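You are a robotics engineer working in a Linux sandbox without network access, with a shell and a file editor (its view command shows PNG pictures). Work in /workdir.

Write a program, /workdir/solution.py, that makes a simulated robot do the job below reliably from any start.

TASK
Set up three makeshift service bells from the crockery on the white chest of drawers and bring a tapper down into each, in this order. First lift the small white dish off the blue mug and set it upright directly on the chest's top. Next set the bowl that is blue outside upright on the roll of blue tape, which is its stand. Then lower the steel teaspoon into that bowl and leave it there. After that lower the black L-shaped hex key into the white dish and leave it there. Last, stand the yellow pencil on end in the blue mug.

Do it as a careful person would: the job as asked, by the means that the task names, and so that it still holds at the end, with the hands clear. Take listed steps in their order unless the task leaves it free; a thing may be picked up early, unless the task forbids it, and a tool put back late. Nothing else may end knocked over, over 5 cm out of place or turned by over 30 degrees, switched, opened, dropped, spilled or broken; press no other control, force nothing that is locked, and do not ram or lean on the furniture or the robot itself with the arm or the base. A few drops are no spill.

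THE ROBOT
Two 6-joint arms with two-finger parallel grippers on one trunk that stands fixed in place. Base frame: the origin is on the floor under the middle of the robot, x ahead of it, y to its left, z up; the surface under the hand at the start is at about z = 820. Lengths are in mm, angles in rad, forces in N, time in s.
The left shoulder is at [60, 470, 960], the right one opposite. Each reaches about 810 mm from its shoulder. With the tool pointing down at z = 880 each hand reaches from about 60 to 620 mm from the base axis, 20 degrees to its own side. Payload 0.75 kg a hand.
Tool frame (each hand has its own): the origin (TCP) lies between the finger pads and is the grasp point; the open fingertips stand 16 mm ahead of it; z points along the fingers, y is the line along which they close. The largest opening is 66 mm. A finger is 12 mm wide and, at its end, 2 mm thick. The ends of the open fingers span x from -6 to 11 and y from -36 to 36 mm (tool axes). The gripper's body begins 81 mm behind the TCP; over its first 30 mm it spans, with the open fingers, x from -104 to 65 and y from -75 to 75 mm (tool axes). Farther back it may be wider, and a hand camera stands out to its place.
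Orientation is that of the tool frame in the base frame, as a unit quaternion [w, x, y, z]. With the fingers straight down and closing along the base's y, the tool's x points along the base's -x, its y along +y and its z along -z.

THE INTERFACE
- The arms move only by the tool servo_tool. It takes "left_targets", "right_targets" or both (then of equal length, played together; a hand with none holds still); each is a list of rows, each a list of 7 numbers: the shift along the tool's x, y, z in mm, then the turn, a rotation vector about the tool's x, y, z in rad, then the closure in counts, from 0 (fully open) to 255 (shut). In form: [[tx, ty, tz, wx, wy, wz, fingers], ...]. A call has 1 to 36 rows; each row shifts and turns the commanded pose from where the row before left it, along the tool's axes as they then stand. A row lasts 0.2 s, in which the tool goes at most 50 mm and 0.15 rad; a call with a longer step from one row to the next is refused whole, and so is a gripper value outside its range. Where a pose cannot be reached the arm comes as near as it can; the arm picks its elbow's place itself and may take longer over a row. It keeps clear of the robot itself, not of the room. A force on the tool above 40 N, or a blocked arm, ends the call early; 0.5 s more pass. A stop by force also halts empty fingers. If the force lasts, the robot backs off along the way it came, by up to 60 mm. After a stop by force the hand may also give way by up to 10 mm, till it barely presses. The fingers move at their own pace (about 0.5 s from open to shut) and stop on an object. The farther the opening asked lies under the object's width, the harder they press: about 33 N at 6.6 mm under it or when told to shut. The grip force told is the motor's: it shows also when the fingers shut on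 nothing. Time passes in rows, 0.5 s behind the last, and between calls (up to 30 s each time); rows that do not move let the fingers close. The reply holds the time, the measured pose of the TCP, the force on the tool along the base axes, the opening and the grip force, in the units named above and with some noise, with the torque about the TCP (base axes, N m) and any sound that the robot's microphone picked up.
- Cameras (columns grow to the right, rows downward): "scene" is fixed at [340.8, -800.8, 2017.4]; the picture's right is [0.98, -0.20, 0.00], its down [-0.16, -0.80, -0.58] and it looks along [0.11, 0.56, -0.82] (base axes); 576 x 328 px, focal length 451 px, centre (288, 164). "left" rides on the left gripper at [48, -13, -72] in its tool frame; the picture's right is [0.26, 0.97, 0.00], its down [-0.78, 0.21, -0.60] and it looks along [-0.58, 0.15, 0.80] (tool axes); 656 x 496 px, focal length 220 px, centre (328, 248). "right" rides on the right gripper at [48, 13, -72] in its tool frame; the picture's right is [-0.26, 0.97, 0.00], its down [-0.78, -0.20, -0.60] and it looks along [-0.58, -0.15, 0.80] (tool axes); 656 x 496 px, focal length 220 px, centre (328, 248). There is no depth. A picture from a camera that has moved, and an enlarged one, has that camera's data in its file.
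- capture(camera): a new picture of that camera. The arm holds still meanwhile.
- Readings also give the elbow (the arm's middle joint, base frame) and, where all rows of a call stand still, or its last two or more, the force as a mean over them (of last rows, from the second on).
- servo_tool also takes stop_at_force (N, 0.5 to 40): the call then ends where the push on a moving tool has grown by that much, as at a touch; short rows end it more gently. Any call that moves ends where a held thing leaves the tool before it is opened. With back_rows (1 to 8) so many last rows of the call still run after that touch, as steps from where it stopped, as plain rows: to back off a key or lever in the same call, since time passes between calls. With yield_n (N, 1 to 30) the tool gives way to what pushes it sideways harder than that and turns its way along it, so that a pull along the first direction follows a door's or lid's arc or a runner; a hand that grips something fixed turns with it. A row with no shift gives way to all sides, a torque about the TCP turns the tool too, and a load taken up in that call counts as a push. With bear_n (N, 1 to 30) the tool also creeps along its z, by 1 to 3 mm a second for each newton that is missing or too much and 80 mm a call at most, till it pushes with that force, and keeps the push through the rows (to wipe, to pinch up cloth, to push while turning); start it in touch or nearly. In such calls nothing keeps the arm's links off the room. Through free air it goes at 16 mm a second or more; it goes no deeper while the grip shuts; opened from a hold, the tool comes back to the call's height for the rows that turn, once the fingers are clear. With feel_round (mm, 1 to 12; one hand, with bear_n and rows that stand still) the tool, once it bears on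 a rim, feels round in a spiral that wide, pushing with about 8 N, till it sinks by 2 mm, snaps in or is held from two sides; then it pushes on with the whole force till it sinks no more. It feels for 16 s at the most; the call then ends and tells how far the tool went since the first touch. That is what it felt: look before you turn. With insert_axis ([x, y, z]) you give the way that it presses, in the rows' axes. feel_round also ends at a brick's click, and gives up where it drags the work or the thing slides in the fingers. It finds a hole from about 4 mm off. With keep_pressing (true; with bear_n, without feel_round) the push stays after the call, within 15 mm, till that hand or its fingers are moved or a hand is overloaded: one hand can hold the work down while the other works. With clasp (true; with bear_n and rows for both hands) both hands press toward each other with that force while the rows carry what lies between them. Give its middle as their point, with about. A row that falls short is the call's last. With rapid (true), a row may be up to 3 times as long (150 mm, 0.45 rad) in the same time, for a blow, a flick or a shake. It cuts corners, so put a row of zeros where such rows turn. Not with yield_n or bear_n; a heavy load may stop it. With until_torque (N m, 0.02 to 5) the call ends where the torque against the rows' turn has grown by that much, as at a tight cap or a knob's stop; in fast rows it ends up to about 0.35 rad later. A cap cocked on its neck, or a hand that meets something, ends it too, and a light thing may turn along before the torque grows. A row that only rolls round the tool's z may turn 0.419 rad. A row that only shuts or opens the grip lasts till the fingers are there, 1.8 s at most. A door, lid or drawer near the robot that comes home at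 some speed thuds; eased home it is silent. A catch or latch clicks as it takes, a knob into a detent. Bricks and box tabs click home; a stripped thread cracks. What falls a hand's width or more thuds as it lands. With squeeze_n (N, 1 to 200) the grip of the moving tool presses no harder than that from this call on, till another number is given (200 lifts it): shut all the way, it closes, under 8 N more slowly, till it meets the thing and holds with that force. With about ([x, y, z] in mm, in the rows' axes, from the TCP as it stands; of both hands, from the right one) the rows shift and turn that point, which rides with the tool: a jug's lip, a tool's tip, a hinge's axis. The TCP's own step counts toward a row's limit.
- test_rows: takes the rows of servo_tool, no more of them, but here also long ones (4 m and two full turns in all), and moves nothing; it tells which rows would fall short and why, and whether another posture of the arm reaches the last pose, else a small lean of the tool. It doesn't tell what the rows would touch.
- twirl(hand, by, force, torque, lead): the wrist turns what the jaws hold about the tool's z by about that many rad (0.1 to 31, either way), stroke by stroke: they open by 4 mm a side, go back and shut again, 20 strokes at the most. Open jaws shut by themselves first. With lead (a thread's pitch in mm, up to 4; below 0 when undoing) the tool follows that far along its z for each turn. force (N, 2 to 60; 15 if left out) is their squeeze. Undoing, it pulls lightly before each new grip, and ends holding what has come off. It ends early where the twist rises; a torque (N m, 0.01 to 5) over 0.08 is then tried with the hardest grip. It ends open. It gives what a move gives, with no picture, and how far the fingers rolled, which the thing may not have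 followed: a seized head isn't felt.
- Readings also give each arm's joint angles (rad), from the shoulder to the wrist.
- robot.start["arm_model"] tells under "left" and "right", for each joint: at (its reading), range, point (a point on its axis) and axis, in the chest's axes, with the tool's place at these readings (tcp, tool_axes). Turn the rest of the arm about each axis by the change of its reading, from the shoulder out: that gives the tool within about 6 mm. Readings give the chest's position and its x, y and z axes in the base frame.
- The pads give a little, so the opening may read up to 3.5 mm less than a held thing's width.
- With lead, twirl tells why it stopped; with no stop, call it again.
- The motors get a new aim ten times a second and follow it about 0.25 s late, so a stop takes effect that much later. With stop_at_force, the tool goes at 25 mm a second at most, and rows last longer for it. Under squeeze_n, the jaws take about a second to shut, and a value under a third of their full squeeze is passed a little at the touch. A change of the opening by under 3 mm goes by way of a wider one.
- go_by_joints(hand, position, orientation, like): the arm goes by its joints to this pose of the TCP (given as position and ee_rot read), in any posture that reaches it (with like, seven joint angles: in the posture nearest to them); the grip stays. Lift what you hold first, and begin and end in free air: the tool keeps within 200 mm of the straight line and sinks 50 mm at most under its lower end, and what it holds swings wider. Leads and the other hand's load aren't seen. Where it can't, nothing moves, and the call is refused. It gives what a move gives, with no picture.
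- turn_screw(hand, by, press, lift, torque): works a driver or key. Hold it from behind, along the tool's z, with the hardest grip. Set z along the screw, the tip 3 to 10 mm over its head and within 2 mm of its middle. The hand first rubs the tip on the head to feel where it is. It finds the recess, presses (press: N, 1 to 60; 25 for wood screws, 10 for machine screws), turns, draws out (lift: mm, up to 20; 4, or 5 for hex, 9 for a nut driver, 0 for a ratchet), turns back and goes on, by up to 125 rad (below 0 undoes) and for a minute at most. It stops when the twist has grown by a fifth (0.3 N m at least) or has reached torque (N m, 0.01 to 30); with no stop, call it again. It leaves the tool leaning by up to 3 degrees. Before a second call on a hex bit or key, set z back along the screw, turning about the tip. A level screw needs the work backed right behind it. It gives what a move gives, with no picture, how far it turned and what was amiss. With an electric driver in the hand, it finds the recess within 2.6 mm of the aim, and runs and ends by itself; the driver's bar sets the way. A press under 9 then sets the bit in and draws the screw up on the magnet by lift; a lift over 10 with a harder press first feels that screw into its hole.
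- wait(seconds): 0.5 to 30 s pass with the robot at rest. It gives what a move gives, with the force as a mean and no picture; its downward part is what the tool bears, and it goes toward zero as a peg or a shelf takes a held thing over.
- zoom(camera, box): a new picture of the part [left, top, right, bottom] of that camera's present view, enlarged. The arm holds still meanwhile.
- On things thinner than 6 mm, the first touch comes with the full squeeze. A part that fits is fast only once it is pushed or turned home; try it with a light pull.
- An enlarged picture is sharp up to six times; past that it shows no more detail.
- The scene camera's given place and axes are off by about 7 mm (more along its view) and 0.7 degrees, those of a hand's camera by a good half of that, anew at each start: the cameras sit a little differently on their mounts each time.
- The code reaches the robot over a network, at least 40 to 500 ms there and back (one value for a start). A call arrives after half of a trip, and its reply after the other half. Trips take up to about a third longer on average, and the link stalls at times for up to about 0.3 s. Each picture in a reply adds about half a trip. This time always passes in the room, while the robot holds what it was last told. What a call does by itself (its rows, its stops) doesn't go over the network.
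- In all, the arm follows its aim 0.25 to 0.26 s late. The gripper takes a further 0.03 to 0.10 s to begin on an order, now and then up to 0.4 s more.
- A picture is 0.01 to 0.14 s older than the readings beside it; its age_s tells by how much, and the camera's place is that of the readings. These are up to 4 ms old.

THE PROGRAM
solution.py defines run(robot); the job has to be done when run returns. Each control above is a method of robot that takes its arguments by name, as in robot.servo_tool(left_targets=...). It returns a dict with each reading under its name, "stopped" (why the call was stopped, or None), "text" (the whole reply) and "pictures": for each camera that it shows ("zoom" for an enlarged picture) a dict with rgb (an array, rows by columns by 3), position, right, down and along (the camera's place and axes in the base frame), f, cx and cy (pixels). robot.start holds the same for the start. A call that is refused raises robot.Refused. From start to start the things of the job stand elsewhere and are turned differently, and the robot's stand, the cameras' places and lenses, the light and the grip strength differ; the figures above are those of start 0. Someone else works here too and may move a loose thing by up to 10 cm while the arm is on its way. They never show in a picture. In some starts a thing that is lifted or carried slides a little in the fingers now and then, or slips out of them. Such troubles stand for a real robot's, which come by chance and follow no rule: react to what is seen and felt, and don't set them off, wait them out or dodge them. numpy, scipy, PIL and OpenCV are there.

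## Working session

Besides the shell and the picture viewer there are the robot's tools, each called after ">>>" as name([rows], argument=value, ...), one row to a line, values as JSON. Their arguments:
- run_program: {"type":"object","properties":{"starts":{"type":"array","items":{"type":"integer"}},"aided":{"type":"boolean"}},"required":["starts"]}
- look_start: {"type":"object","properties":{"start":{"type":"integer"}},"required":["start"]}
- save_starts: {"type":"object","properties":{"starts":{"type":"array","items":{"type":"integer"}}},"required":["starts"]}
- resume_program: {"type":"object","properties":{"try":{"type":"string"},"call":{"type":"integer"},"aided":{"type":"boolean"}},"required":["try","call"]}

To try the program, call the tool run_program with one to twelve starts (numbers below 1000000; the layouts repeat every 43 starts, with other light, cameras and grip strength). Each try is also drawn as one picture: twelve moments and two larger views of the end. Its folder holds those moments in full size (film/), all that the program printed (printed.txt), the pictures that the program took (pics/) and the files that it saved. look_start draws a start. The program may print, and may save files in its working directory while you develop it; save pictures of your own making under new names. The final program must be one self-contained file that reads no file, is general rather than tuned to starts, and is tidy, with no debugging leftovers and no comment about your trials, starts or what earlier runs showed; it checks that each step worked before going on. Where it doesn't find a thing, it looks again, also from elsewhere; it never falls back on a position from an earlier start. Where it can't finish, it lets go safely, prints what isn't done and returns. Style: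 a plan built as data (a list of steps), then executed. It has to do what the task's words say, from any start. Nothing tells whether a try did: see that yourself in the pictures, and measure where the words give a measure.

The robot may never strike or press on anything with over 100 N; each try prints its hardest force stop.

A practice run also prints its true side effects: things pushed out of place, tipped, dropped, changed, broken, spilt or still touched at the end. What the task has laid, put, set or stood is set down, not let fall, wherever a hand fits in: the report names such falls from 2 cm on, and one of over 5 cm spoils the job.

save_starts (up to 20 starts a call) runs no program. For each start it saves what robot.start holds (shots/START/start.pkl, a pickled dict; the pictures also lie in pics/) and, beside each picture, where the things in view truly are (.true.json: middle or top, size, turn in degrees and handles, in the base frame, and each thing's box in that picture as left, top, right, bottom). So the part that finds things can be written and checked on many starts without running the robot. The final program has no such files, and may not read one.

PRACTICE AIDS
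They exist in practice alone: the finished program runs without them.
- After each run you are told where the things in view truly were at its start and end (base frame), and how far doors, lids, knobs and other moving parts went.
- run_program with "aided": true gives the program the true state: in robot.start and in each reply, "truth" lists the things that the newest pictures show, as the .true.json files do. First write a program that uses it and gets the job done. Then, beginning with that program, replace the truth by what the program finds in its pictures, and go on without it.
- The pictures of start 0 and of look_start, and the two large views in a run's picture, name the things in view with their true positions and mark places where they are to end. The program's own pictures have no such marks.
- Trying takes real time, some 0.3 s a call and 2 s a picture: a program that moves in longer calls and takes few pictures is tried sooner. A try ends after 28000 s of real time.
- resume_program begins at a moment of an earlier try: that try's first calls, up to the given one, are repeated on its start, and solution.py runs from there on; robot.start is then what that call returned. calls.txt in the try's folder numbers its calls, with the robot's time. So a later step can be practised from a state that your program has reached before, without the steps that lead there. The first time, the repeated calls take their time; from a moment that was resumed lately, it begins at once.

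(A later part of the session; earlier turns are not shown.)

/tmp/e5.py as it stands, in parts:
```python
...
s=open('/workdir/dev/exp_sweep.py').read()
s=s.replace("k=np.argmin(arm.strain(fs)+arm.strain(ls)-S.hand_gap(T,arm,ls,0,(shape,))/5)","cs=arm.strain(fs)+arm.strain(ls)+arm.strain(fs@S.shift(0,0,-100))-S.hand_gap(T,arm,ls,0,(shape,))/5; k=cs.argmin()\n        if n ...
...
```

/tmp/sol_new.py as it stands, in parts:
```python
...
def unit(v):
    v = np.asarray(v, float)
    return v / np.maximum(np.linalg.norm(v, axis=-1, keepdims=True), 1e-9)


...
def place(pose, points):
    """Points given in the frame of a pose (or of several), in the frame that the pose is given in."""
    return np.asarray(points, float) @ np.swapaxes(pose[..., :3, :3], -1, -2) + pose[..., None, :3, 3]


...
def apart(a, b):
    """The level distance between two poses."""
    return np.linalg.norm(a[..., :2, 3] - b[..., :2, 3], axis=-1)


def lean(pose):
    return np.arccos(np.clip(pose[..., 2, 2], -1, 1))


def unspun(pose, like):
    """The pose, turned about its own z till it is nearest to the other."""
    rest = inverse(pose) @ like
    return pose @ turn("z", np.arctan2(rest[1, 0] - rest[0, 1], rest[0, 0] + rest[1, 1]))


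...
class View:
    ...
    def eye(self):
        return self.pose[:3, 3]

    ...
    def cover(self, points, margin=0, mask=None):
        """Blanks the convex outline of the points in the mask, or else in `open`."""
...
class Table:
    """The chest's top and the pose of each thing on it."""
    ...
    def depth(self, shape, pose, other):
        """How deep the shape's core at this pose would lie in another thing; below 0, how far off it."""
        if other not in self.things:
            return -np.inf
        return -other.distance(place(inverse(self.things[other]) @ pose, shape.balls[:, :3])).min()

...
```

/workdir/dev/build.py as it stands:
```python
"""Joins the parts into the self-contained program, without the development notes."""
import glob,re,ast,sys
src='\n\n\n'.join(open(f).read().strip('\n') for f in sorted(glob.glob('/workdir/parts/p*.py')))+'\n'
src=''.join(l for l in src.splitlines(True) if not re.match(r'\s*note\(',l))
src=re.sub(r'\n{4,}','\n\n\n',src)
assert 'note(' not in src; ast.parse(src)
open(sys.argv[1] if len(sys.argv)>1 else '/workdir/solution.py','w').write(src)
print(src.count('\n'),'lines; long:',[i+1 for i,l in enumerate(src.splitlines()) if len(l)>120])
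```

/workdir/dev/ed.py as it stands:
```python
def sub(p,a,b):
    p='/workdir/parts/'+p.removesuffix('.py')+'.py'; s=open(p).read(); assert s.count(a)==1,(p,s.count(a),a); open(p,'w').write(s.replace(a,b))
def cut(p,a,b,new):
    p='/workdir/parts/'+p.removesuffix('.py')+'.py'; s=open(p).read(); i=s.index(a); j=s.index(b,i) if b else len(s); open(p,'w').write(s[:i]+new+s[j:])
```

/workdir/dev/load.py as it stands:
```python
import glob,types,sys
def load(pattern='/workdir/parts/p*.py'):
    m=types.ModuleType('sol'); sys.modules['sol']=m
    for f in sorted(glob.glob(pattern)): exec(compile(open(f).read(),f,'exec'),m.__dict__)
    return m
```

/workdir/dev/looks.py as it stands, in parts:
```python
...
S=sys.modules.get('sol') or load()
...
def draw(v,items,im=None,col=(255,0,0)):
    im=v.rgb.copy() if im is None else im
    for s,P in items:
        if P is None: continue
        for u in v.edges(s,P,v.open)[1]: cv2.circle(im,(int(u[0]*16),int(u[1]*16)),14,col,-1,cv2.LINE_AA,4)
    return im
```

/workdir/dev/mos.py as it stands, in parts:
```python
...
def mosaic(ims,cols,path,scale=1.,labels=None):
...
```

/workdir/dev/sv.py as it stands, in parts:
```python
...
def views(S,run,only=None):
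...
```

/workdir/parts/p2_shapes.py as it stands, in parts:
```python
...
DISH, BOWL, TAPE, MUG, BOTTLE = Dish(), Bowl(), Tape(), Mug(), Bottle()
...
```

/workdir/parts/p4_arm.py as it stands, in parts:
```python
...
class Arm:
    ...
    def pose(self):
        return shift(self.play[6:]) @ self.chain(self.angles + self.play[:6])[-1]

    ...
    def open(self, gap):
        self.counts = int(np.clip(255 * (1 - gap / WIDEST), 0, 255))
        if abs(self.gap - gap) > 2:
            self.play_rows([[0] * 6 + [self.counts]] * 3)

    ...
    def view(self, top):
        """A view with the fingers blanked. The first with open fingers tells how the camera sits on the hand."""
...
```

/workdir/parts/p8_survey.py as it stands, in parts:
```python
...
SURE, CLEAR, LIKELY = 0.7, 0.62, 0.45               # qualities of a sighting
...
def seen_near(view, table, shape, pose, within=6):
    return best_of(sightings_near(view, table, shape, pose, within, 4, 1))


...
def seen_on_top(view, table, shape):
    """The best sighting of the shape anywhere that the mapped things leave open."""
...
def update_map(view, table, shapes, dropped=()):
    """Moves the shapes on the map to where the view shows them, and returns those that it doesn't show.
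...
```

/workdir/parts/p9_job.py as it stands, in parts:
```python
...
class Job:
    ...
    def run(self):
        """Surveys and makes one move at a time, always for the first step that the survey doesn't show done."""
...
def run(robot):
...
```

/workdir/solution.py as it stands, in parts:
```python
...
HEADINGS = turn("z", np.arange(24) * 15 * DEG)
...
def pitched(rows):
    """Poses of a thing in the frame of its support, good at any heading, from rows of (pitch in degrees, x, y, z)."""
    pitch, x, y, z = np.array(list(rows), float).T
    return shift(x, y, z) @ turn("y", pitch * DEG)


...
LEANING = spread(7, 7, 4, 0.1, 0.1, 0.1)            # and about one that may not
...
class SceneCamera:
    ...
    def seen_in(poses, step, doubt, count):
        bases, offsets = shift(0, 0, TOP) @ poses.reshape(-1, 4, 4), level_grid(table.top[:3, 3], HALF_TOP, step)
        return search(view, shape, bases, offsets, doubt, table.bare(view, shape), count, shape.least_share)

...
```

>>> run_program(starts=[216,227,228,229,230,231,232,233,234,235,236,237])

```text
start 216: the program ran to its end; ended at 523 s after 368 calls; force stops 8, the hardest at 40 N; side effects: none; picture: runs/056_start216/film.png
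truly, at the start (base frame, mm): small dish middle [528.0, -140.0, 926.0], turned 90.0 degrees; white chest top top [511.0, 100.0, 820.0], turned -90.0 degrees; cereal bowl middle [661.0, -92.0, 854.0], turned 177.0 degrees; masking tape middle [573.0, 277.0, 832.0], turned 88.0 degrees; teaspoon middle [343.0, 93.0, 827.0], turned 100.0 degrees; hex key middle [400.0, 283.0, 822.0], turned -150.0 degrees; pencil middle [297.0, -105.0, 824.0], turned 97.0 degrees; mug middle [528.0, -122.0, 867.0], turned 90.0 degrees; lid middle [528.0, 450.0, 1030.0], turned -110.0 degrees
truly, at the end (base frame, mm): small dish middle [473.0, 60.0, 831.0], turned 133.0 degrees; white chest top top [511.0, 100.0, 820.0], turned -90.0 degrees; cereal bowl middle [577.0, 278.0, 871.0], turned -125.0 degrees; masking tape middle [576.0, 278.0, 832.0], turned 89.0 degrees; teaspoon middle [585.0, 253.0, 883.0], turned 103.0 degrees; hex key middle [486.0, 62.0, 838.0], turned -165.0 degrees; pencil middle [543.0, -145.0, 898.0], turned 152.0 degrees; mug middle [526.0, -120.0, 867.0], turned 90.0 degrees
truly, parts that move: top white chest drawer slides from 0 (shut) to 343 (open) mm: 0 at the start, 0 to 0 on the way, 0 at the end; second white chest drawer slides from 0 (shut) to 343 (open) mm: 0 at the start, 0 to 0 on the way, 0 at the end
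Setback: the right arm is held up.
The three bells are set up, each with its tapper.

start 227: the program ran to its end; ended at 418 s after 344 calls; force stops 0; side effects: none; picture: runs/056_start227/film.png
truly, at the start (base frame, mm): small dish middle [470.0, -207.0, 926.0], turned 90.0 degrees; white chest top top [511.0, 200.0, 820.0], turned -90.0 degrees; cereal bowl middle [645.0, -74.0, 854.0], turned 172.0 degrees; masking tape middle [524.0, 223.0, 832.0], turned -108.0 degrees; teaspoon middle [312.0, 117.0, 827.0], turned -105.0 degrees; hex key middle [389.0, 219.0, 822.0], turned 76.0 degrees; pencil middle [352.0, -177.0, 824.0], turned -113.0 degrees; mug middle [470.0, -189.0, 867.0], turned 90.0 degrees; lid middle [470.0, 383.0, 1030.0], turned -110.0 degrees; water bottle middle [470.0, 383.0, 926.0], turned -110.0 degrees
truly, at the end (base frame, mm): small dish middle [386.0, 42.0, 831.0], turned 153.0 degrees; white chest top top [511.0, 200.0, 820.0], turned -90.0 degrees; cereal bowl middle [527.0, 220.0, 871.0], turned -163.0 degrees; masking tape middle [527.0, 220.0, 832.0], turned -108.0 degrees; teaspoon middle [541.0, 243.0, 882.0], turned -122.0 degrees; hex key middle [380.0, 25.0, 838.0], turned 75.0 degrees; pencil middle [471.0, -188.0, 897.0], turned -91.0 degrees; mug middle [471.0, -188.0, 867.0], turned 90.0 degrees; lid middle [470.0, 383.0, 1030.0], turned -110.0 degrees; water bottle middle [470.0, 383.0, 926.0], turned -110.0 degrees
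truly, parts that move: top white chest drawer slides from 0 (shut) to 343 (open) mm: 0 at the start, 0 to 0 on the way, 0 at the end; second white chest drawer slides from 0 (shut) to 343 (open) mm: 0 at the start, 0 to 0 on the way, 0 at the end
The three bells are set up, each with its tapper.

start 228: the program ran to its end; ended at 504 s after 325 calls; force stops 0; side effects: none; picture: runs/056_start228/film.png
truly, at the start (base frame, mm): small dish middle [520.0, -295.0, 926.0], turned 90.0 degrees; white chest top top [561.0, 100.0, 820.0], turned -90.0 degrees; cereal bowl middle [580.0, -145.0, 854.0], turned 90.0 degrees; masking tape middle [622.0, 45.0, 832.0], turned 116.0 degrees; teaspoon middle [360.0, -111.0, 827.0], turned 98.0 degrees; hex key middle [454.0, 99.0, 822.0], turned 6.0 degrees; pencil middle [413.0, -165.0, 824.0], turned -93.0 degrees; mug middle [520.0, -277.0, 867.0], turned 90.0 degrees; lid middle [520.0, 295.0, 1030.0], turned -110.0 degrees; water bottle middle [520.0, 295.0, 926.0], turned -110.0 degrees
truly, at the end (base frame, mm): small dish middle [506.0, 190.0, 831.0], turned 99.0 degrees; cereal bowl middle [621.0, 45.0, 870.0], turned 104.0 degrees; masking tape middle [621.0, 45.0, 832.0], turned 116.0 degrees; teaspoon middle [636.0, 21.0, 883.0], turned 122.0 degrees; hex key middle [500.0, 202.0, 838.0], turned -60.0 degrees; pencil middle [520.0, -277.0, 897.0], turned -91.0 degrees; mug middle [520.0, -277.0, 867.0], turned 90.0 degrees
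truly, parts that move: top white chest drawer slides from 0 (shut) to 343 (open) mm: 0 at the start, 0 to 0 on the way, 0 at the end; second white chest drawer slides from 0 (shut) to 343 (open) mm: 0 at the start, 0 to 0 on the way, 0 at the end
The three bells are set up, each with its tapper.

start 229: the program ran to its end; ended at 597 s after 371 calls; force stops 0; side effects: none; picture: runs/056_start229/film.png
truly, at the start (base frame, mm): small dish middle [520.0, -280.0, 926.0], turned 90.0 degrees; white chest top top [561.0, 100.0, 820.0], turned -90.0 degrees; cereal bowl middle [624.0, -82.0, 854.0], turned 176.0 degrees; masking tape middle [582.0, 138.0, 832.0], turned 68.0 degrees; teaspoon middle [402.0, -79.0, 827.0], turned -144.0 degrees; hex key middle [442.0, 41.0, 822.0], turned 114.0 degrees; pencil middle [436.0, -234.0, 824.0], turned 109.0 degrees; mug middle [520.0, -262.0, 867.0], turned 90.0 degrees; lid middle [520.0, 310.0, 1030.0], turned -110.0 degrees; water bottle middle [520.0, 310.0, 926.0], turned -110.0 degrees
truly, at the end (base frame, mm): small dish middle [417.0, 171.0, 831.0], turned -170.0 degrees; white chest top top [561.0, 100.0, 820.0], turned -90.0 degrees; cereal bowl middle [583.0, 138.0, 871.0], turned -172.0 degrees; masking tape middle [583.0, 137.0, 832.0], turned 68.0 degrees; teaspoon middle [602.0, 120.0, 882.0], turned 132.0 degrees; hex key middle [421.0, 157.0, 838.0], turned 105.0 degrees; pencil middle [523.0, -301.0, 899.0], turned -80.0 degrees; mug middle [520.0, -265.0, 867.0], turned 84.0 degrees
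truly, parts that move: top white chest drawer slides from 0 (shut) to 343 (open) mm: 0 at the start, 0 to 0 on the way, 0 at the end; second white chest drawer slides from 0 (shut) to 343 (open) mm: 0 at the start, 0 to 0 on the way, 0 at the end
The three bells are set up, each with its tapper.

start 230: the program ran to its end; ended at 476 s after 276 calls; force stops 0; side effects: none; picture: runs/056_start230/film.png
truly, at the start (base frame, mm): small dish middle [520.0, -164.0, 926.0], turned 90.0 degrees; white chest top top [561.0, 250.0, 820.0], turned -90.0 degrees; cereal bowl middle [580.0, -14.0, 854.0], turned 90.0 degrees; masking tape middle [672.0, 150.0, 832.0], turned -106.0 degrees; teaspoon middle [354.0, 8.0, 827.0], turned -97.0 degrees; hex key middle [435.0, 105.0, 822.0], turned 48.0 degrees; pencil middle [440.0, -69.0, 824.0], turned -97.0 degrees; mug middle [520.0, -146.0, 867.0], turned 90.0 degrees; lid middle [520.0, 426.0, 1030.0], turned -110.0 degrees
truly, at the end (base frame, mm): small dish middle [657.0, -140.0, 831.0], turned 176.0 degrees; white chest top top [561.0, 250.0, 820.0], turned -90.0 degrees; cereal bowl middle [672.0, 151.0, 870.0], turned 92.0 degrees; masking tape middle [672.0, 151.0, 832.0], turned -107.0 degrees; teaspoon middle [697.0, 145.0, 883.0], turned 165.0 degrees; hex key middle [648.0, -151.0, 838.0], turned 44.0 degrees; pencil middle [521.0, -145.0, 898.0], turned -84.0 degrees; mug middle [520.0, -146.0, 867.0], turned 89.0 degrees
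truly, parts that move: top white chest drawer slides from 0 (shut) to 343 (open) mm: 0 at the start, 0 to 0 on the way, 0 at the end; second white chest drawer slides from 0 (shut) to 343 (open) mm: 0 at the start, 0 to 0 on the way, 0 at the end
The three bells are set up, each with its tapper.

start 231: the program ran to its end; ended at 764 s after 413 calls; force stops 0; side effects: none; picture: runs/056_start231/film.png
truly, at the start (base frame, mm): small dish middle [470.0, -181.0, 926.0], turned 90.0 degrees; white chest top top [511.0, 150.0, 820.0], turned -90.0 degrees; cereal bowl middle [631.0, -65.0, 854.0], turned -40.0 degrees; masking tape middle [558.0, 137.0, 832.0], turned 72.0 degrees; teaspoon middle [340.0, 8.0, 827.0], turned -150.0 degrees; hex key middle [399.0, 156.0, 822.0], turned -95.0 degrees; pencil middle [333.0, -125.0, 824.0], turned 41.0 degrees; mug middle [470.0, -163.0, 867.0], turned 90.0 degrees; lid middle [470.0, 409.0, 1030.0], turned -110.0 degrees; water bottle middle [470.0, 409.0, 926.0], turned -110.0 degrees
truly, at the end (base frame, mm): small dish middle [589.0, -216.0, 831.0], turned 165.0 degrees; white chest top top [511.0, 150.0, 820.0], turned -90.0 degrees; cereal bowl middle [558.0, 135.0, 870.0], turned -46.0 degrees; masking tape middle [558.0, 135.0, 832.0], turned 72.0 degrees; teaspoon middle [583.0, 135.0, 883.0], turned 180.0 degrees; hex key middle [420.0, 16.0, 822.0], turned -90.0 degrees; pencil middle [333.0, -125.0, 824.0], turned 41.0 degrees; mug middle [470.0, -163.0, 867.0], turned 90.0 degrees; lid middle [470.0, 409.0, 1030.0], turned -110.0 degrees
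truly, parts that move: top white chest drawer slides from 0 (shut) to 343 (open) mm: 0 at the start, 0 to 0 on the way, 0 at the end; second white chest drawer slides from 0 (shut) to 343 (open) mm: 0 at the start, 0 to 0 on the way, 0 at the end
Setback: the hex key can't be set down there as it is held.
Setback: the dish doesn't show where it was.
Setback: the dish doesn't show where it was.
Setback: the dish doesn't show where it was.
Setback: the dish doesn't show where it was.
Setback: the dish doesn't show where it was.
Setback: the dish doesn't show where it was.
Setback: the dish doesn't show where it was.
Not done: set the white dish upright on the chest's top.
Not done: lower the hex key into the dish.
Not done: stand the pencil on end in the mug.

start 232: the program ran to its end; ended at 534 s after 307 calls; force stops 0; side effects: none; picture: runs/056_start232/film.png
truly, at the start (base frame, mm): small dish middle [470.0, -320.0, 926.0], turned 90.0 degrees; white chest top top [511.0, 100.0, 820.0], turned -90.0 degrees; cereal bowl middle [530.0, -170.0, 854.0], turned 90.0 degrees; masking tape middle [535.0, 131.0, 832.0], turned -10.0 degrees; teaspoon middle [362.0, -125.0, 827.0], turned -21.0 degrees; hex key middle [359.0, 108.0, 822.0], turned 138.0 degrees; pencil middle [319.0, -273.0, 824.0], turned 66.0 degrees; mug middle [470.0, -302.0, 867.0], turned 90.0 degrees; lid middle [470.0, 270.0, 1030.0], turned -110.0 degrees; water bottle middle [470.0, 270.0, 926.0], turned -110.0 degrees
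truly, at the end (base frame, mm): small dish middle [367.0, 18.0, 831.0], turned 147.0 degrees; white chest top top [511.0, 100.0, 820.0], turned -90.0 degrees; cereal bowl middle [537.0, 128.0, 870.0], turned 151.0 degrees; masking tape middle [537.0, 128.0, 832.0], turned -10.0 degrees; teaspoon middle [512.0, 129.0, 882.0], turned 0.0 degrees; hex key middle [377.0, 5.0, 838.0], turned 135.0 degrees; pencil middle [477.0, -337.0, 898.0], turned 111.0 degrees; mug middle [470.0, -302.0, 867.0], turned 90.0 degrees; lid middle [470.0, 270.0, 1030.0], turned -110.0 degrees; water bottle middle [470.0, 270.0, 926.0], turned -110.0 degrees
truly, parts that move: top white chest drawer slides from 0 (shut) to 343 (open) mm: 0 at the start, 0 to 0 on the way, 0 at the end; second white chest drawer slides from 0 (shut) to 343 (open) mm: 0 at the start, 0 to 0 on the way, 0 at the end
The three bells are set up, each with its tapper.

start 233: the program ran to its end; ended at 514 s after 411 calls; force stops 0; side effects: none; picture: runs/056_start233/film.png
truly, at the start (base frame, mm): small dish middle [520.0, -191.0, 926.0], turned 90.0 degrees; white chest top top [561.0, 100.0, 820.0], turned -90.0 degrees; cereal bowl middle [682.0, -122.0, 854.0], turned -13.0 degrees; masking tape middle [538.0, 174.0, 832.0], turned 11.0 degrees; teaspoon middle [384.0, 5.0, 827.0], turned -139.0 degrees; hex key middle [401.0, 123.0, 822.0], turned 142.0 degrees; pencil middle [400.0, -151.0, 824.0], turned 86.0 degrees; mug middle [520.0, -173.0, 867.0], turned 90.0 degrees; lid middle [520.0, 399.0, 1030.0], turned -110.0 degrees
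truly, at the end (base frame, mm): small dish middle [459.0, -281.0, 831.0], turned 109.0 degrees; white chest top top [561.0, 100.0, 820.0], turned -90.0 degrees; cereal bowl middle [538.0, 172.0, 871.0], turned -11.0 degrees; masking tape middle [538.0, 173.0, 832.0], turned 11.0 degrees; teaspoon middle [564.0, 179.0, 883.0], turned -168.0 degrees; hex key middle [467.0, -293.0, 838.0], turned 120.0 degrees; pencil middle [533.0, -204.0, 898.0], turned 146.0 degrees; mug middle [519.0, -173.0, 867.0], turned 90.0 degrees
truly, parts that move: top white chest drawer slides from 0 (shut) to 343 (open) mm: 0 at the start, 0 to 0 on the way, 0 at the end; second white chest drawer slides from 0 (shut) to 343 (open) mm: 0 at the start, 0 to 0 on the way, 0 at the end
The bowl has been moved.
Setback: the move has to be planned anew.
The three bells are set up, each with its tapper.

start 234: the program ran to its end; ended at 400 s after 282 calls; force stops 0; side effects: none; picture: runs/056_start234/film.png
truly, at the start (base frame, mm): small dish middle [470.0, -274.0, 926.0], turned 90.0 degrees; white chest top top [511.0, 100.0, 820.0], turned -90.0 degrees; cereal bowl middle [661.0, -151.0, 854.0], turned 157.0 degrees; masking tape middle [412.0, 113.0, 832.0], turned 112.0 degrees; teaspoon middle [360.0, -161.0, 827.0], turned -177.0 degrees; hex key middle [382.0, 1.0, 822.0], turned -11.0 degrees; pencil middle [353.0, -265.0, 824.0], turned 134.0 degrees; mug middle [470.0, -256.0, 867.0], turned 90.0 degrees; lid middle [470.0, 316.0, 1030.0], turned -110.0 degrees; water bottle middle [470.0, 316.0, 926.0], turned -110.0 degrees
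truly, at the end (base frame, mm): small dish middle [492.0, -90.0, 831.0], turned 123.0 degrees; white chest top top [511.0, 100.0, 820.0], turned -90.0 degrees; cereal bowl middle [415.0, 116.0, 870.0], turned -171.0 degrees; masking tape middle [415.0, 116.0, 832.0], turned 112.0 degrees; teaspoon middle [435.0, 135.0, 884.0], turned -135.0 degrees; hex key middle [490.0, -76.0, 838.0], turned -75.0 degrees; pencil middle [452.0, -267.0, 899.0], turned 162.0 degrees; mug middle [471.0, -255.0, 867.0], turned 90.0 degrees; lid middle [470.0, 316.0, 1030.0], turned -110.0 degrees; water bottle middle [470.0, 316.0, 926.0], turned -110.0 degrees
truly, parts that move: top white chest drawer slides from 0 (shut) to 343 (open) mm: 0 at the start, 0 to 0 on the way, 0 at the end; second white chest drawer slides from 0 (shut) to 343 (open) mm: 0 at the start, 0 to 0 on the way, 0 at the end
Setback: the hex key has slipped from the fingers.
The three bells are set up, each with its tapper.

start 235: the program ran to its end; ended at 489 s after 299 calls; force stops 0; side effects: none; picture: runs/056_start235/film.png
truly, at the start (base frame, mm): small dish middle [470.0, -179.0, 926.0], turned 90.0 degrees; white chest top top [511.0, 150.0, 820.0], turned -90.0 degrees; cereal bowl middle [627.0, -54.0, 854.0], turned -55.0 degrees; masking tape middle [494.0, 219.0, 832.0], turned -165.0 degrees; teaspoon middle [326.0, 9.0, 827.0], turned -126.0 degrees; hex key middle [378.0, 191.0, 822.0], turned -106.0 degrees; pencil middle [341.0, -161.0, 824.0], turned 107.0 degrees; mug middle [470.0, -161.0, 867.0], turned 90.0 degrees; lid middle [470.0, 411.0, 1030.0], turned -110.0 degrees; water bottle middle [470.0, 411.0, 926.0], turned -110.0 degrees
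truly, at the end (base frame, mm): small dish middle [399.0, -79.0, 831.0], turned 62.0 degrees; white chest top top [511.0, 150.0, 820.0], turned -90.0 degrees; cereal bowl middle [495.0, 217.0, 870.0], turned -55.0 degrees; masking tape middle [495.0, 217.0, 832.0], turned -165.0 degrees; teaspoon middle [514.0, 235.0, 882.0], turned -135.0 degrees; hex key middle [413.0, -88.0, 838.0], turned 150.0 degrees; pencil middle [465.0, -277.0, 898.0], turned 119.0 degrees; mug middle [459.0, -241.0, 867.0], turned 91.0 degrees; lid middle [470.0, 411.0, 1030.0], turned -110.0 degrees
truly, parts that move: top white chest drawer slides from 0 (shut) to 343 (open) mm: 0 at the start, 0 to 0 on the way, 0 at the end; second white chest drawer slides from 0 (shut) to 343 (open) mm: 0 at the start, 0 to 0 on the way, 0 at the end
The mug has been moved.
Setback: the move has to be planned anew.
The three bells are set up, each with its tapper.

start 236: the program ran to its end; ended at 452 s after 327 calls; force stops 0; side effects: none; picture: runs/056_start236/film.png
truly, at the start (base frame, mm): small dish middle [470.0, -103.0, 926.0], turned 90.0 degrees; white chest top top [511.0, 200.0, 820.0], turned -90.0 degrees; cereal bowl middle [530.0, 47.0, 854.0], turned 90.0 degrees; masking tape middle [649.0, 213.0, 832.0], turned 178.0 degrees; teaspoon middle [363.0, 220.0, 827.0], turned -26.0 degrees; hex key middle [344.0, 348.0, 822.0], turned -22.0 degrees; pencil middle [362.0, 26.0, 824.0], turned 157.0 degrees; mug middle [470.0, -85.0, 867.0], turned 90.0 degrees; lid middle [470.0, 487.0, 1030.0], turned -110.0 degrees; water bottle middle [470.0, 487.0, 926.0], turned -110.0 degrees
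truly, at the end (base frame, mm): small dish middle [358.0, -99.0, 831.0], turned 92.0 degrees; white chest top top [511.0, 200.0, 820.0], turned -90.0 degrees; cereal bowl middle [649.0, 214.0, 870.0], turned 89.0 degrees; masking tape middle [650.0, 214.0, 832.0], turned 178.0 degrees; teaspoon middle [675.0, 214.0, 883.0], turned -180.0 degrees; hex key middle [360.0, -116.0, 838.0], turned 104.0 degrees; pencil middle [483.0, -116.0, 898.0], turned 149.0 degrees; mug middle [470.0, -86.0, 867.0], turned 88.0 degrees
truly, parts that move: top white chest drawer slides from 0 (shut) to 343 (open) mm: 0 at the start, 0 to 0 on the way, 0 at the end; second white chest drawer slides from 0 (shut) to 343 (open) mm: 0 at the start, 0 to 0 on the way, 0 at the end
The bowl has been moved.
Setback: the move has to be planned anew.
Setback: the pencil has met something on its way down.
The three bells are set up, each with its tapper.

start 237: the program ran to its end; ended at 571 s after 344 calls; force stops 1, the hardest at 40 N; side effects: none; picture: runs/056_start237/film.png
truly, at the start (base frame, mm): small dish middle [470.0, -199.0, 926.0], turned 90.0 degrees; white chest top top [511.0, 100.0, 820.0], turned -90.0 degrees; cereal bowl middle [648.0, -105.0, 854.0], turned 153.0 degrees; masking tape middle [564.0, 169.0, 832.0], turned -12.0 degrees; teaspoon middle [508.0, 6.0, 827.0], turned 90.0 degrees; hex key middle [395.0, 165.0, 822.0], turned 39.0 degrees; pencil middle [389.0, -214.0, 824.0], turned -107.0 degrees; mug middle [470.0, -181.0, 867.0], turned 90.0 degrees; lid middle [470.0, 391.0, 1030.0], turned -110.0 degrees; water bottle middle [470.0, 391.0, 926.0], turned -110.0 degrees
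truly, at the end (base frame, mm): small dish middle [344.0, -90.0, 831.0], turned 93.0 degrees; white chest top top [511.0, 100.0, 820.0], turned -90.0 degrees; cereal bowl middle [565.0, 166.0, 871.0], turned 137.0 degrees; masking tape middle [565.0, 166.0, 832.0], turned -12.0 degrees; teaspoon middle [571.0, 144.0, 885.0], turned 104.0 degrees; hex key middle [352.0, -105.0, 838.0], turned 121.0 degrees; pencil middle [461.0, -182.0, 899.0], turned 126.0 degrees; mug middle [470.0, -181.0, 867.0], turned 90.0 degrees; lid middle [470.0, 391.0, 1030.0], turned -110.0 degrees; water bottle middle [470.0, 391.0, 926.0], turned -110.0 degrees
truly, parts that move: top white chest drawer slides from 0 (shut) to 343 (open) mm: 0 at the start, 0 to 0 on the way, 0 at the end; second white chest drawer slides from 0 (shut) to 343 (open) mm: 0 at the start, 0 to 0 on the way, 0 at the end
The three bells are set up, each with its tapper.
```

```bash
cd /workdir; ls runs/056_start231/pics | grep png | grep -v zoom | sed 's/.png//' | tr '\n' ' '; cat > dev/t231.py <<'E'
import sys; sys.path.insert(0,'/workdir/dev')
from looks import *; import sv,pickle
def show(tag,x): print(tag,'%.2f(%.2f/%.2f/%.2f)'%(x.quality,x.support,x.share,x.colour),x.pose is not None and (x.pose[:3,3],round(np.degrees(S.lean(x.pose)))))
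ims=[]; ns=[]
for n,v,cam in sv.views(S,'056_start231'):
    ims.append(sv.draw(v,[],(500,-100,850),230,1)); ns.append(n)
mosaic(ims,8,'out/s231.png',0.42,ns)
E
python dev/t231.py
```

```text
000_left 000_right 000_scene 006_scene 012_right 015_scene 019_right 024_right 036_right 040_scene 047_right 049_right 069_scene 079_scene 083_right 085_right 095_right 106_scene 112_right 113_right 130_scene 135_left 138_scene 142_left 144_left 152_left 156_left 157_scene 163_left 164_left 181_scene 190_scene 194_left 198_left 212_left 215_left 219_left 220_left 238_scene 244_scene 248_left 250_left 263_left 267_scene 273_left 274_left 290_scene 298_scene 302_right 304_right 315_right 322_right 323_scene 330_scene 336_right 340_right 355_scene 361_scene 365_left 368_scene 374_scene 378_left 381_scene 386_scene 390_left 393_scene 399_scene 403_left 406_scene 412_scene 416_left 419_scene 425_scene 429_left 433_scene 438_scene 442_left 445_scene 
```

View /workdir/out/s231.png

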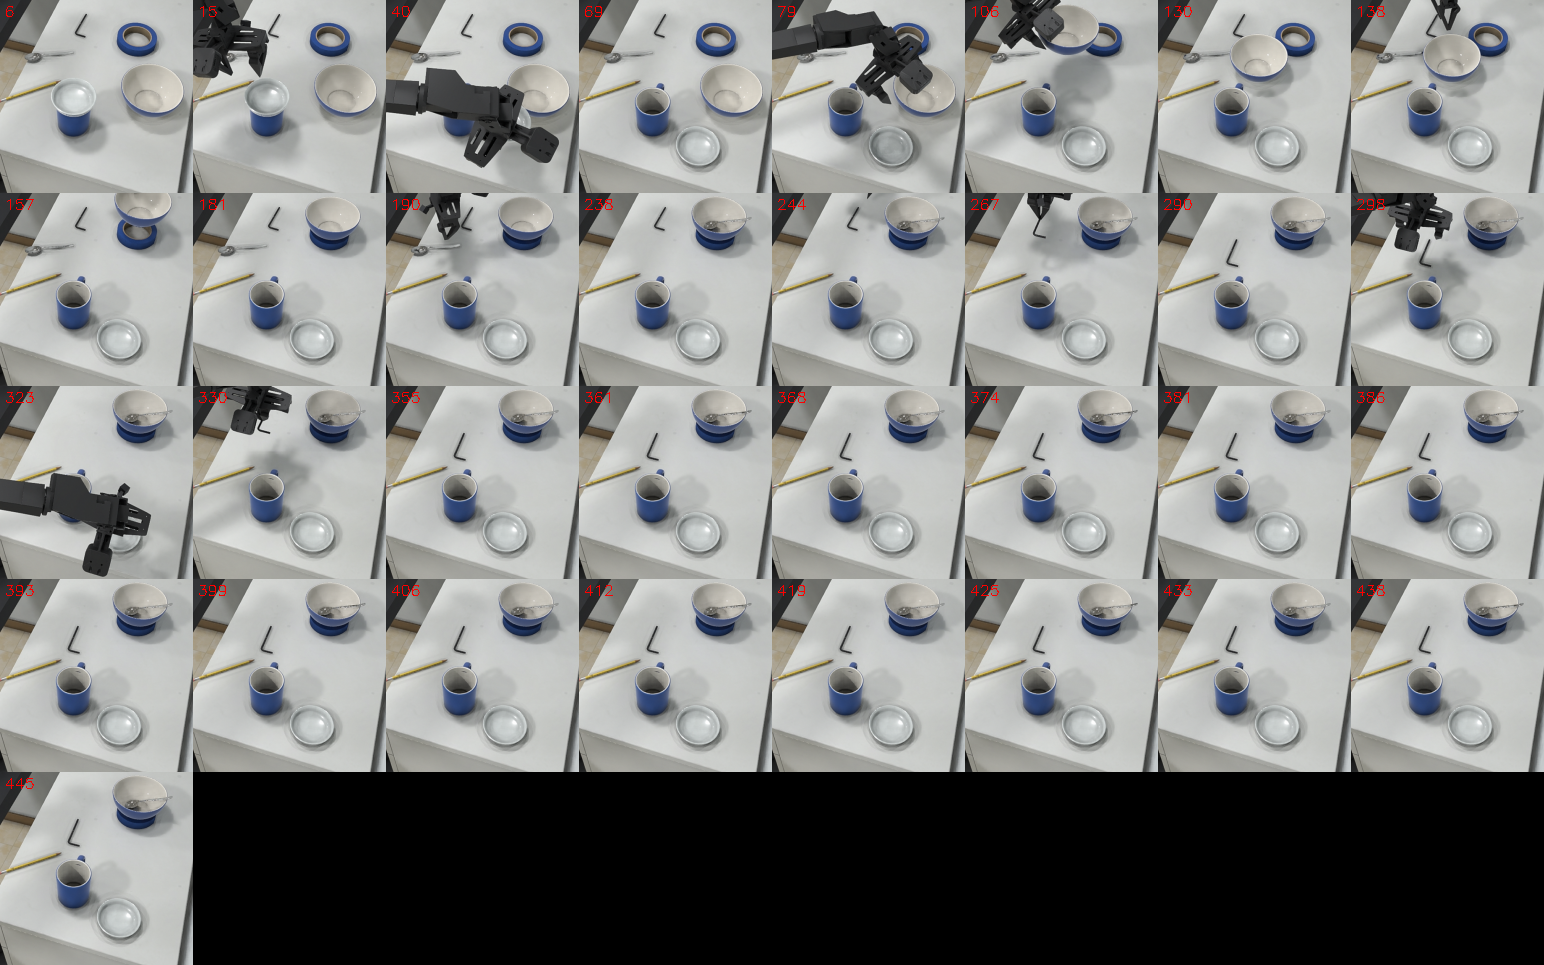

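```bash
cd /workdir; cat > dev/t231.py <<'E'
import sys; sys.path.insert(0,'/workdir/dev')
from looks import *; import sv,pickle
def show(tag,x): print(tag,'%.2f(%.2f/%.2f/%.2f)'%(x.quality,x.support,x.share,x.colour),x.pose is not None and (x.pose[:3,3],round(np.degrees(S.lean(x.pose)))))
ims=[]; t=None
for n,v,cam in sv.views(S,'056_start231',[6,69,181,290,323,355]):
    t=t or S.Table(cam.top)
    if n<323: S.update_map(v,t,S.ROUND_THINGS); continue
    if n==323:
        print({s.name:P[:3,3] for s,P in t.things.items()})
        show('near',S.seen_near(v,t,S.DISH,t.things[S.DISH]))
        log=[]; old=S.fit
        def fit(*a,**k):
            x=old(*a,**k); log.append(x); return x
        S.fit=fit; x=S.seen_on_top(v,t,S.DISH); S.fit=old
        for k,y in enumerate(log):
            if y.quality>.55: show('   %d'%k,y)
        show('best',x); print({s.name:t.depth(S.DISH,x.pose,s) for s in t.things})
    else: show('again',S.seen_near(v,t,S.DISH,x.pose)); show('true',S.seen_near(v,t,S.DISH,t.things[S.DISH]))
    ims.append(sv.draw(v,[(S.DISH,x.pose)],x.pose[:3,3],110,2))
mosaic(ims,2,'out/s231.png',1)
E
python dev/t231.py
```

```text
{'mug': array([ 462.4, -173.6,  820.6]), 'bottle': array([463.9, 408.8, 820. ]), 'dish': array([ 582.6, -210.2,  821.1]), 'bowl': array([553.9, 143.2, 834.9]), 'tape': array([551.4, 142.4, 820.1])}
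near 0.17(0.37/1.00/0.35) (array([ 583.1, -210.3,  821.1]), 0)
   10 1.00(1.00/0.72/0.97) (array([369.2, 537.6, 837.6]), 32)
best 1.00(1.00/0.72/0.97) (array([369.2, 537.6, 837.6]), 32)
{'mug': np.float64(-607.1030009886945), 'bottle': np.float64(-92.52614766549793), 'dish': np.float64(-695.4371892346073), 'bowl': np.float64(-326.9585222737835), 'tape': np.float64(-347.6266464098649)}
again 1.00(1.00/0.69/0.97) (array([373.2, 537.7, 837.6]), 32)
true 0.97(0.97/1.00/0.98) (array([ 582.6, -210.3,  821.4]), 1)
```

View /workdir/out/s231.png

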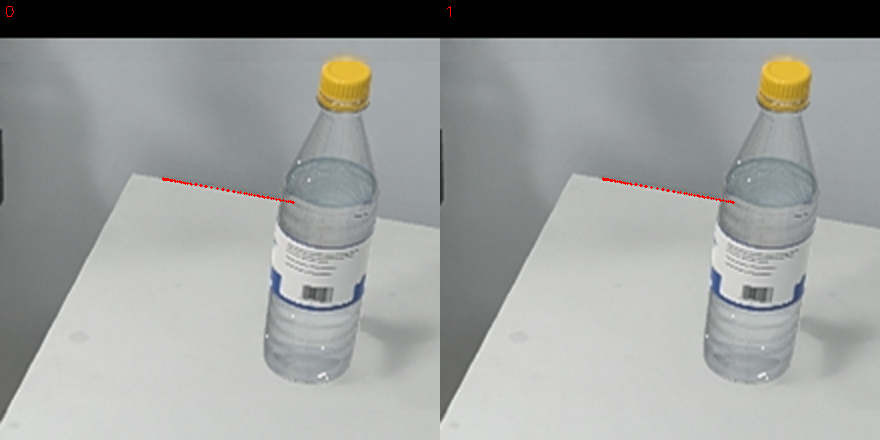

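```bash
cd /workdir; cp -r parts bak/parts_m; python - <<'E'
import sys; sys.path.insert(0,'dev')
from ed import sub
sub('p3_vision','''    sightings = [fit(view, shape, pose, doubt, 6, mask) for pose in poses]
''','''    sightings = [fit(view, shape, pose, doubt, 6, mask) for pose in poses]
    if shape in (DISH, BOWL):   # seen edge-on, a rim would fit any straight edge
        sightings = [seen for seen in sightings if unit(view.eye - seen.pose[:3, 3]) @ seen.pose[:3, 2] > 0.2]
''')
sub('p9_job','''        if seen.quality > SURE:
            self.table.things[support] = unspun(seen.pose, pose)
        return seen.quality > SURE
''','''        found = seen.quality > SURE and apart(seen.pose, pose) < NEARBY
        if found:
            self.table.things[support] = unspun(seen.pose, pose)
        return found
''')
sub('p8_survey','apart(other.pose, pose) < 140','apart(other.pose, pose) < NEARBY')
sub('p8_survey','''# qualities of a sighting
''','''# qualities of a sighting
NEARBY = 140                                        # how far off its place a thing that was moved may show
''')
E
python dev/build.py; python dev/t231.py 2>&1 | sed -n 2,5p | cut -c1-120; cat > dev/t_false.py <<'E'
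import sys; sys.path.insert(0,'/workdir/dev')
from looks import *; import sv,glob,os
from multiprocessing import Pool
def one(run):
    out=[]; old=S.search
    for n,v,cam in sv.views(S,run,[147] if run=='048_start216' else []):
        t=S.Table(cam.top); S.update_map(v,t,S.ROUND_THINGS); o=v.open.copy()
        if n==147: out.append('LEANING %s'%t.things.get(S.BOWL,np.eye(4))[:3,3]); continue
        for s in (S.DISH,S.BOWL):
            v.open=o.copy(); v.cover(S.place(t.things[s],s.hull),6); log=[]
            def search(*a,**k):
                log.append(old(*a,**k)); return log[-1]
            S.search=search; S.seen_on_top(v,t,s); S.search=old
            out.append(s.name[0]+' '+'/'.join('%.2f'%x.quality for x in log))
    return run[9:],out
if __name__=='__main__':
    for r,o in Pool(2).imap(one,['048_start216']+[os.path.basename(d) for p in sys.argv[1:] for d in sorted(glob.glob(f'runs/{p}_*'))]): print(r,*o,end=' | ',flush=True)
E
time OMP_NUM_THREADS=1 timeout 230 python dev/t_false.py 056 045 050
```

```text
1989 lines; long: []
near 0.17(0.37/1.00/0.35) (array([ 583.1, -210.3,  821.1]), 0)
   10 1.00(1.00/0.72/0.97) (array([369.2, 537.6, 837.6]), 32)
best 0.31(0.31/1.00/0.97) (array([ 629.7, -255.3,  820. ]), 0)
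{'mug': np.float64(-99.13211686977482), 'bottle': np.float64(-604.3968850180097), 'dish': np.float64(1.1644373310979985)
216 d 0.32/0.00 b 0.24/0.00 LEANING [408.6 -88.4 832.4] | 216 d 0.33/0.00 b 0.23/0.00 | 227 d 0.49/0.74 b 0.23/0.36 | 228 d 0.30/0.52 b 0.23/0.24 | 229 d 0.27/0.37 b 0.26/0.00 | 230 d 0.35/0.45 b 0.24/0.00 | 231 d 0.38/0.44 b 0.30/0.42 | 232 d 0.34/0.48 b 0.25/0.26 | 233 d 0.31/0.38 b 0.29/0.39 | 234 d 0.37/0.50 b 0.30/0.53 | 235 d 0.28/0.48 b 0.28/0.36 | 236 d 0.35/0.60 b 0.25/0.38 | 237 d 0.44/0.60 b 0.32/0.47 | 32 d 0.32/0.36 b 0.25/0.36 | 33 d 0.28/0.61 b 0.23/0.37 | 34 d 0.55/0.51 b 0.36/0.35 | 35 d 0.42/0.47 b 0.28/0.00 | 36 d 0.28/0.42 b 0.28/0.47 | 37 d 0.35/0.38 b 0.22/0.00 | 38 d 0.33/0.42 b 0.30/0.46 | 39 d 0.30/0.71 b 0.27/0.00 | 40 d 0.35/0.58 b 0.24/0.44 | real	3m50.014s
user	0m0.494s
sys	0m0.060s
```

```bash
cd /workdir; python - <<'E'
import sys; sys.path.insert(0,'dev')
from ed import sub
sub('p8_survey','''    if shape in (DISH, BOWL) and seen.quality < SURE:
        askew = seen_in(HEADINGS[::2, None] @ pitched([(12, 0, 0, 7), (22, 0, 0, 13), (30, 0, 0, 16)]), 6, LEANING, 16)
''','''    if shape in ASKEW and seen.quality < SURE:
        askew = seen_in(HEADINGS[::2, None] @ pitched(ASKEW[shape]), 6, LEANING, 16 if shape is BOWL else 4)
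''')
sub('p8_survey','''ROUND_THINGS, SLIM_THINGS =''','''ASKEW = {   # the poses in which crockery may lean on something else
    DISH: [(12, 0, 0, 7), (24, 0, 0, 14)],
    BOWL: [(12, 0, 0, 7), (22, 0, 0, 13), (30, 0, 0, 16)],
}
ROUND_THINGS, SLIM_THINGS =''')
E
python dev/build.py && cp solution.py bak/solution_fallback12.py && python -c "import solution"; sed -e 's/for s in (S.DISH,S.BOWL)/for s in (S.DISH,)/' -e "s/\['048_start216'\]+.*\]): print/sys.argv[1:]): print/" dev/t_false.py > dev/t_false2.py; OMP_NUM_THREADS=1 timeout 80 python dev/t_false2.py 056_start227 045_start39 056_start236 056_start237 045_start33 045_start40
```

```text
1993 lines; long: []
227 d 0.49/0.65 | 39 d 0.30/0.67 | 236 d 0.35/0.46 | 237 d 0.44/0.61 | 33 d 0.28/0.50 | 40 d 0.35/0.56 | 
```

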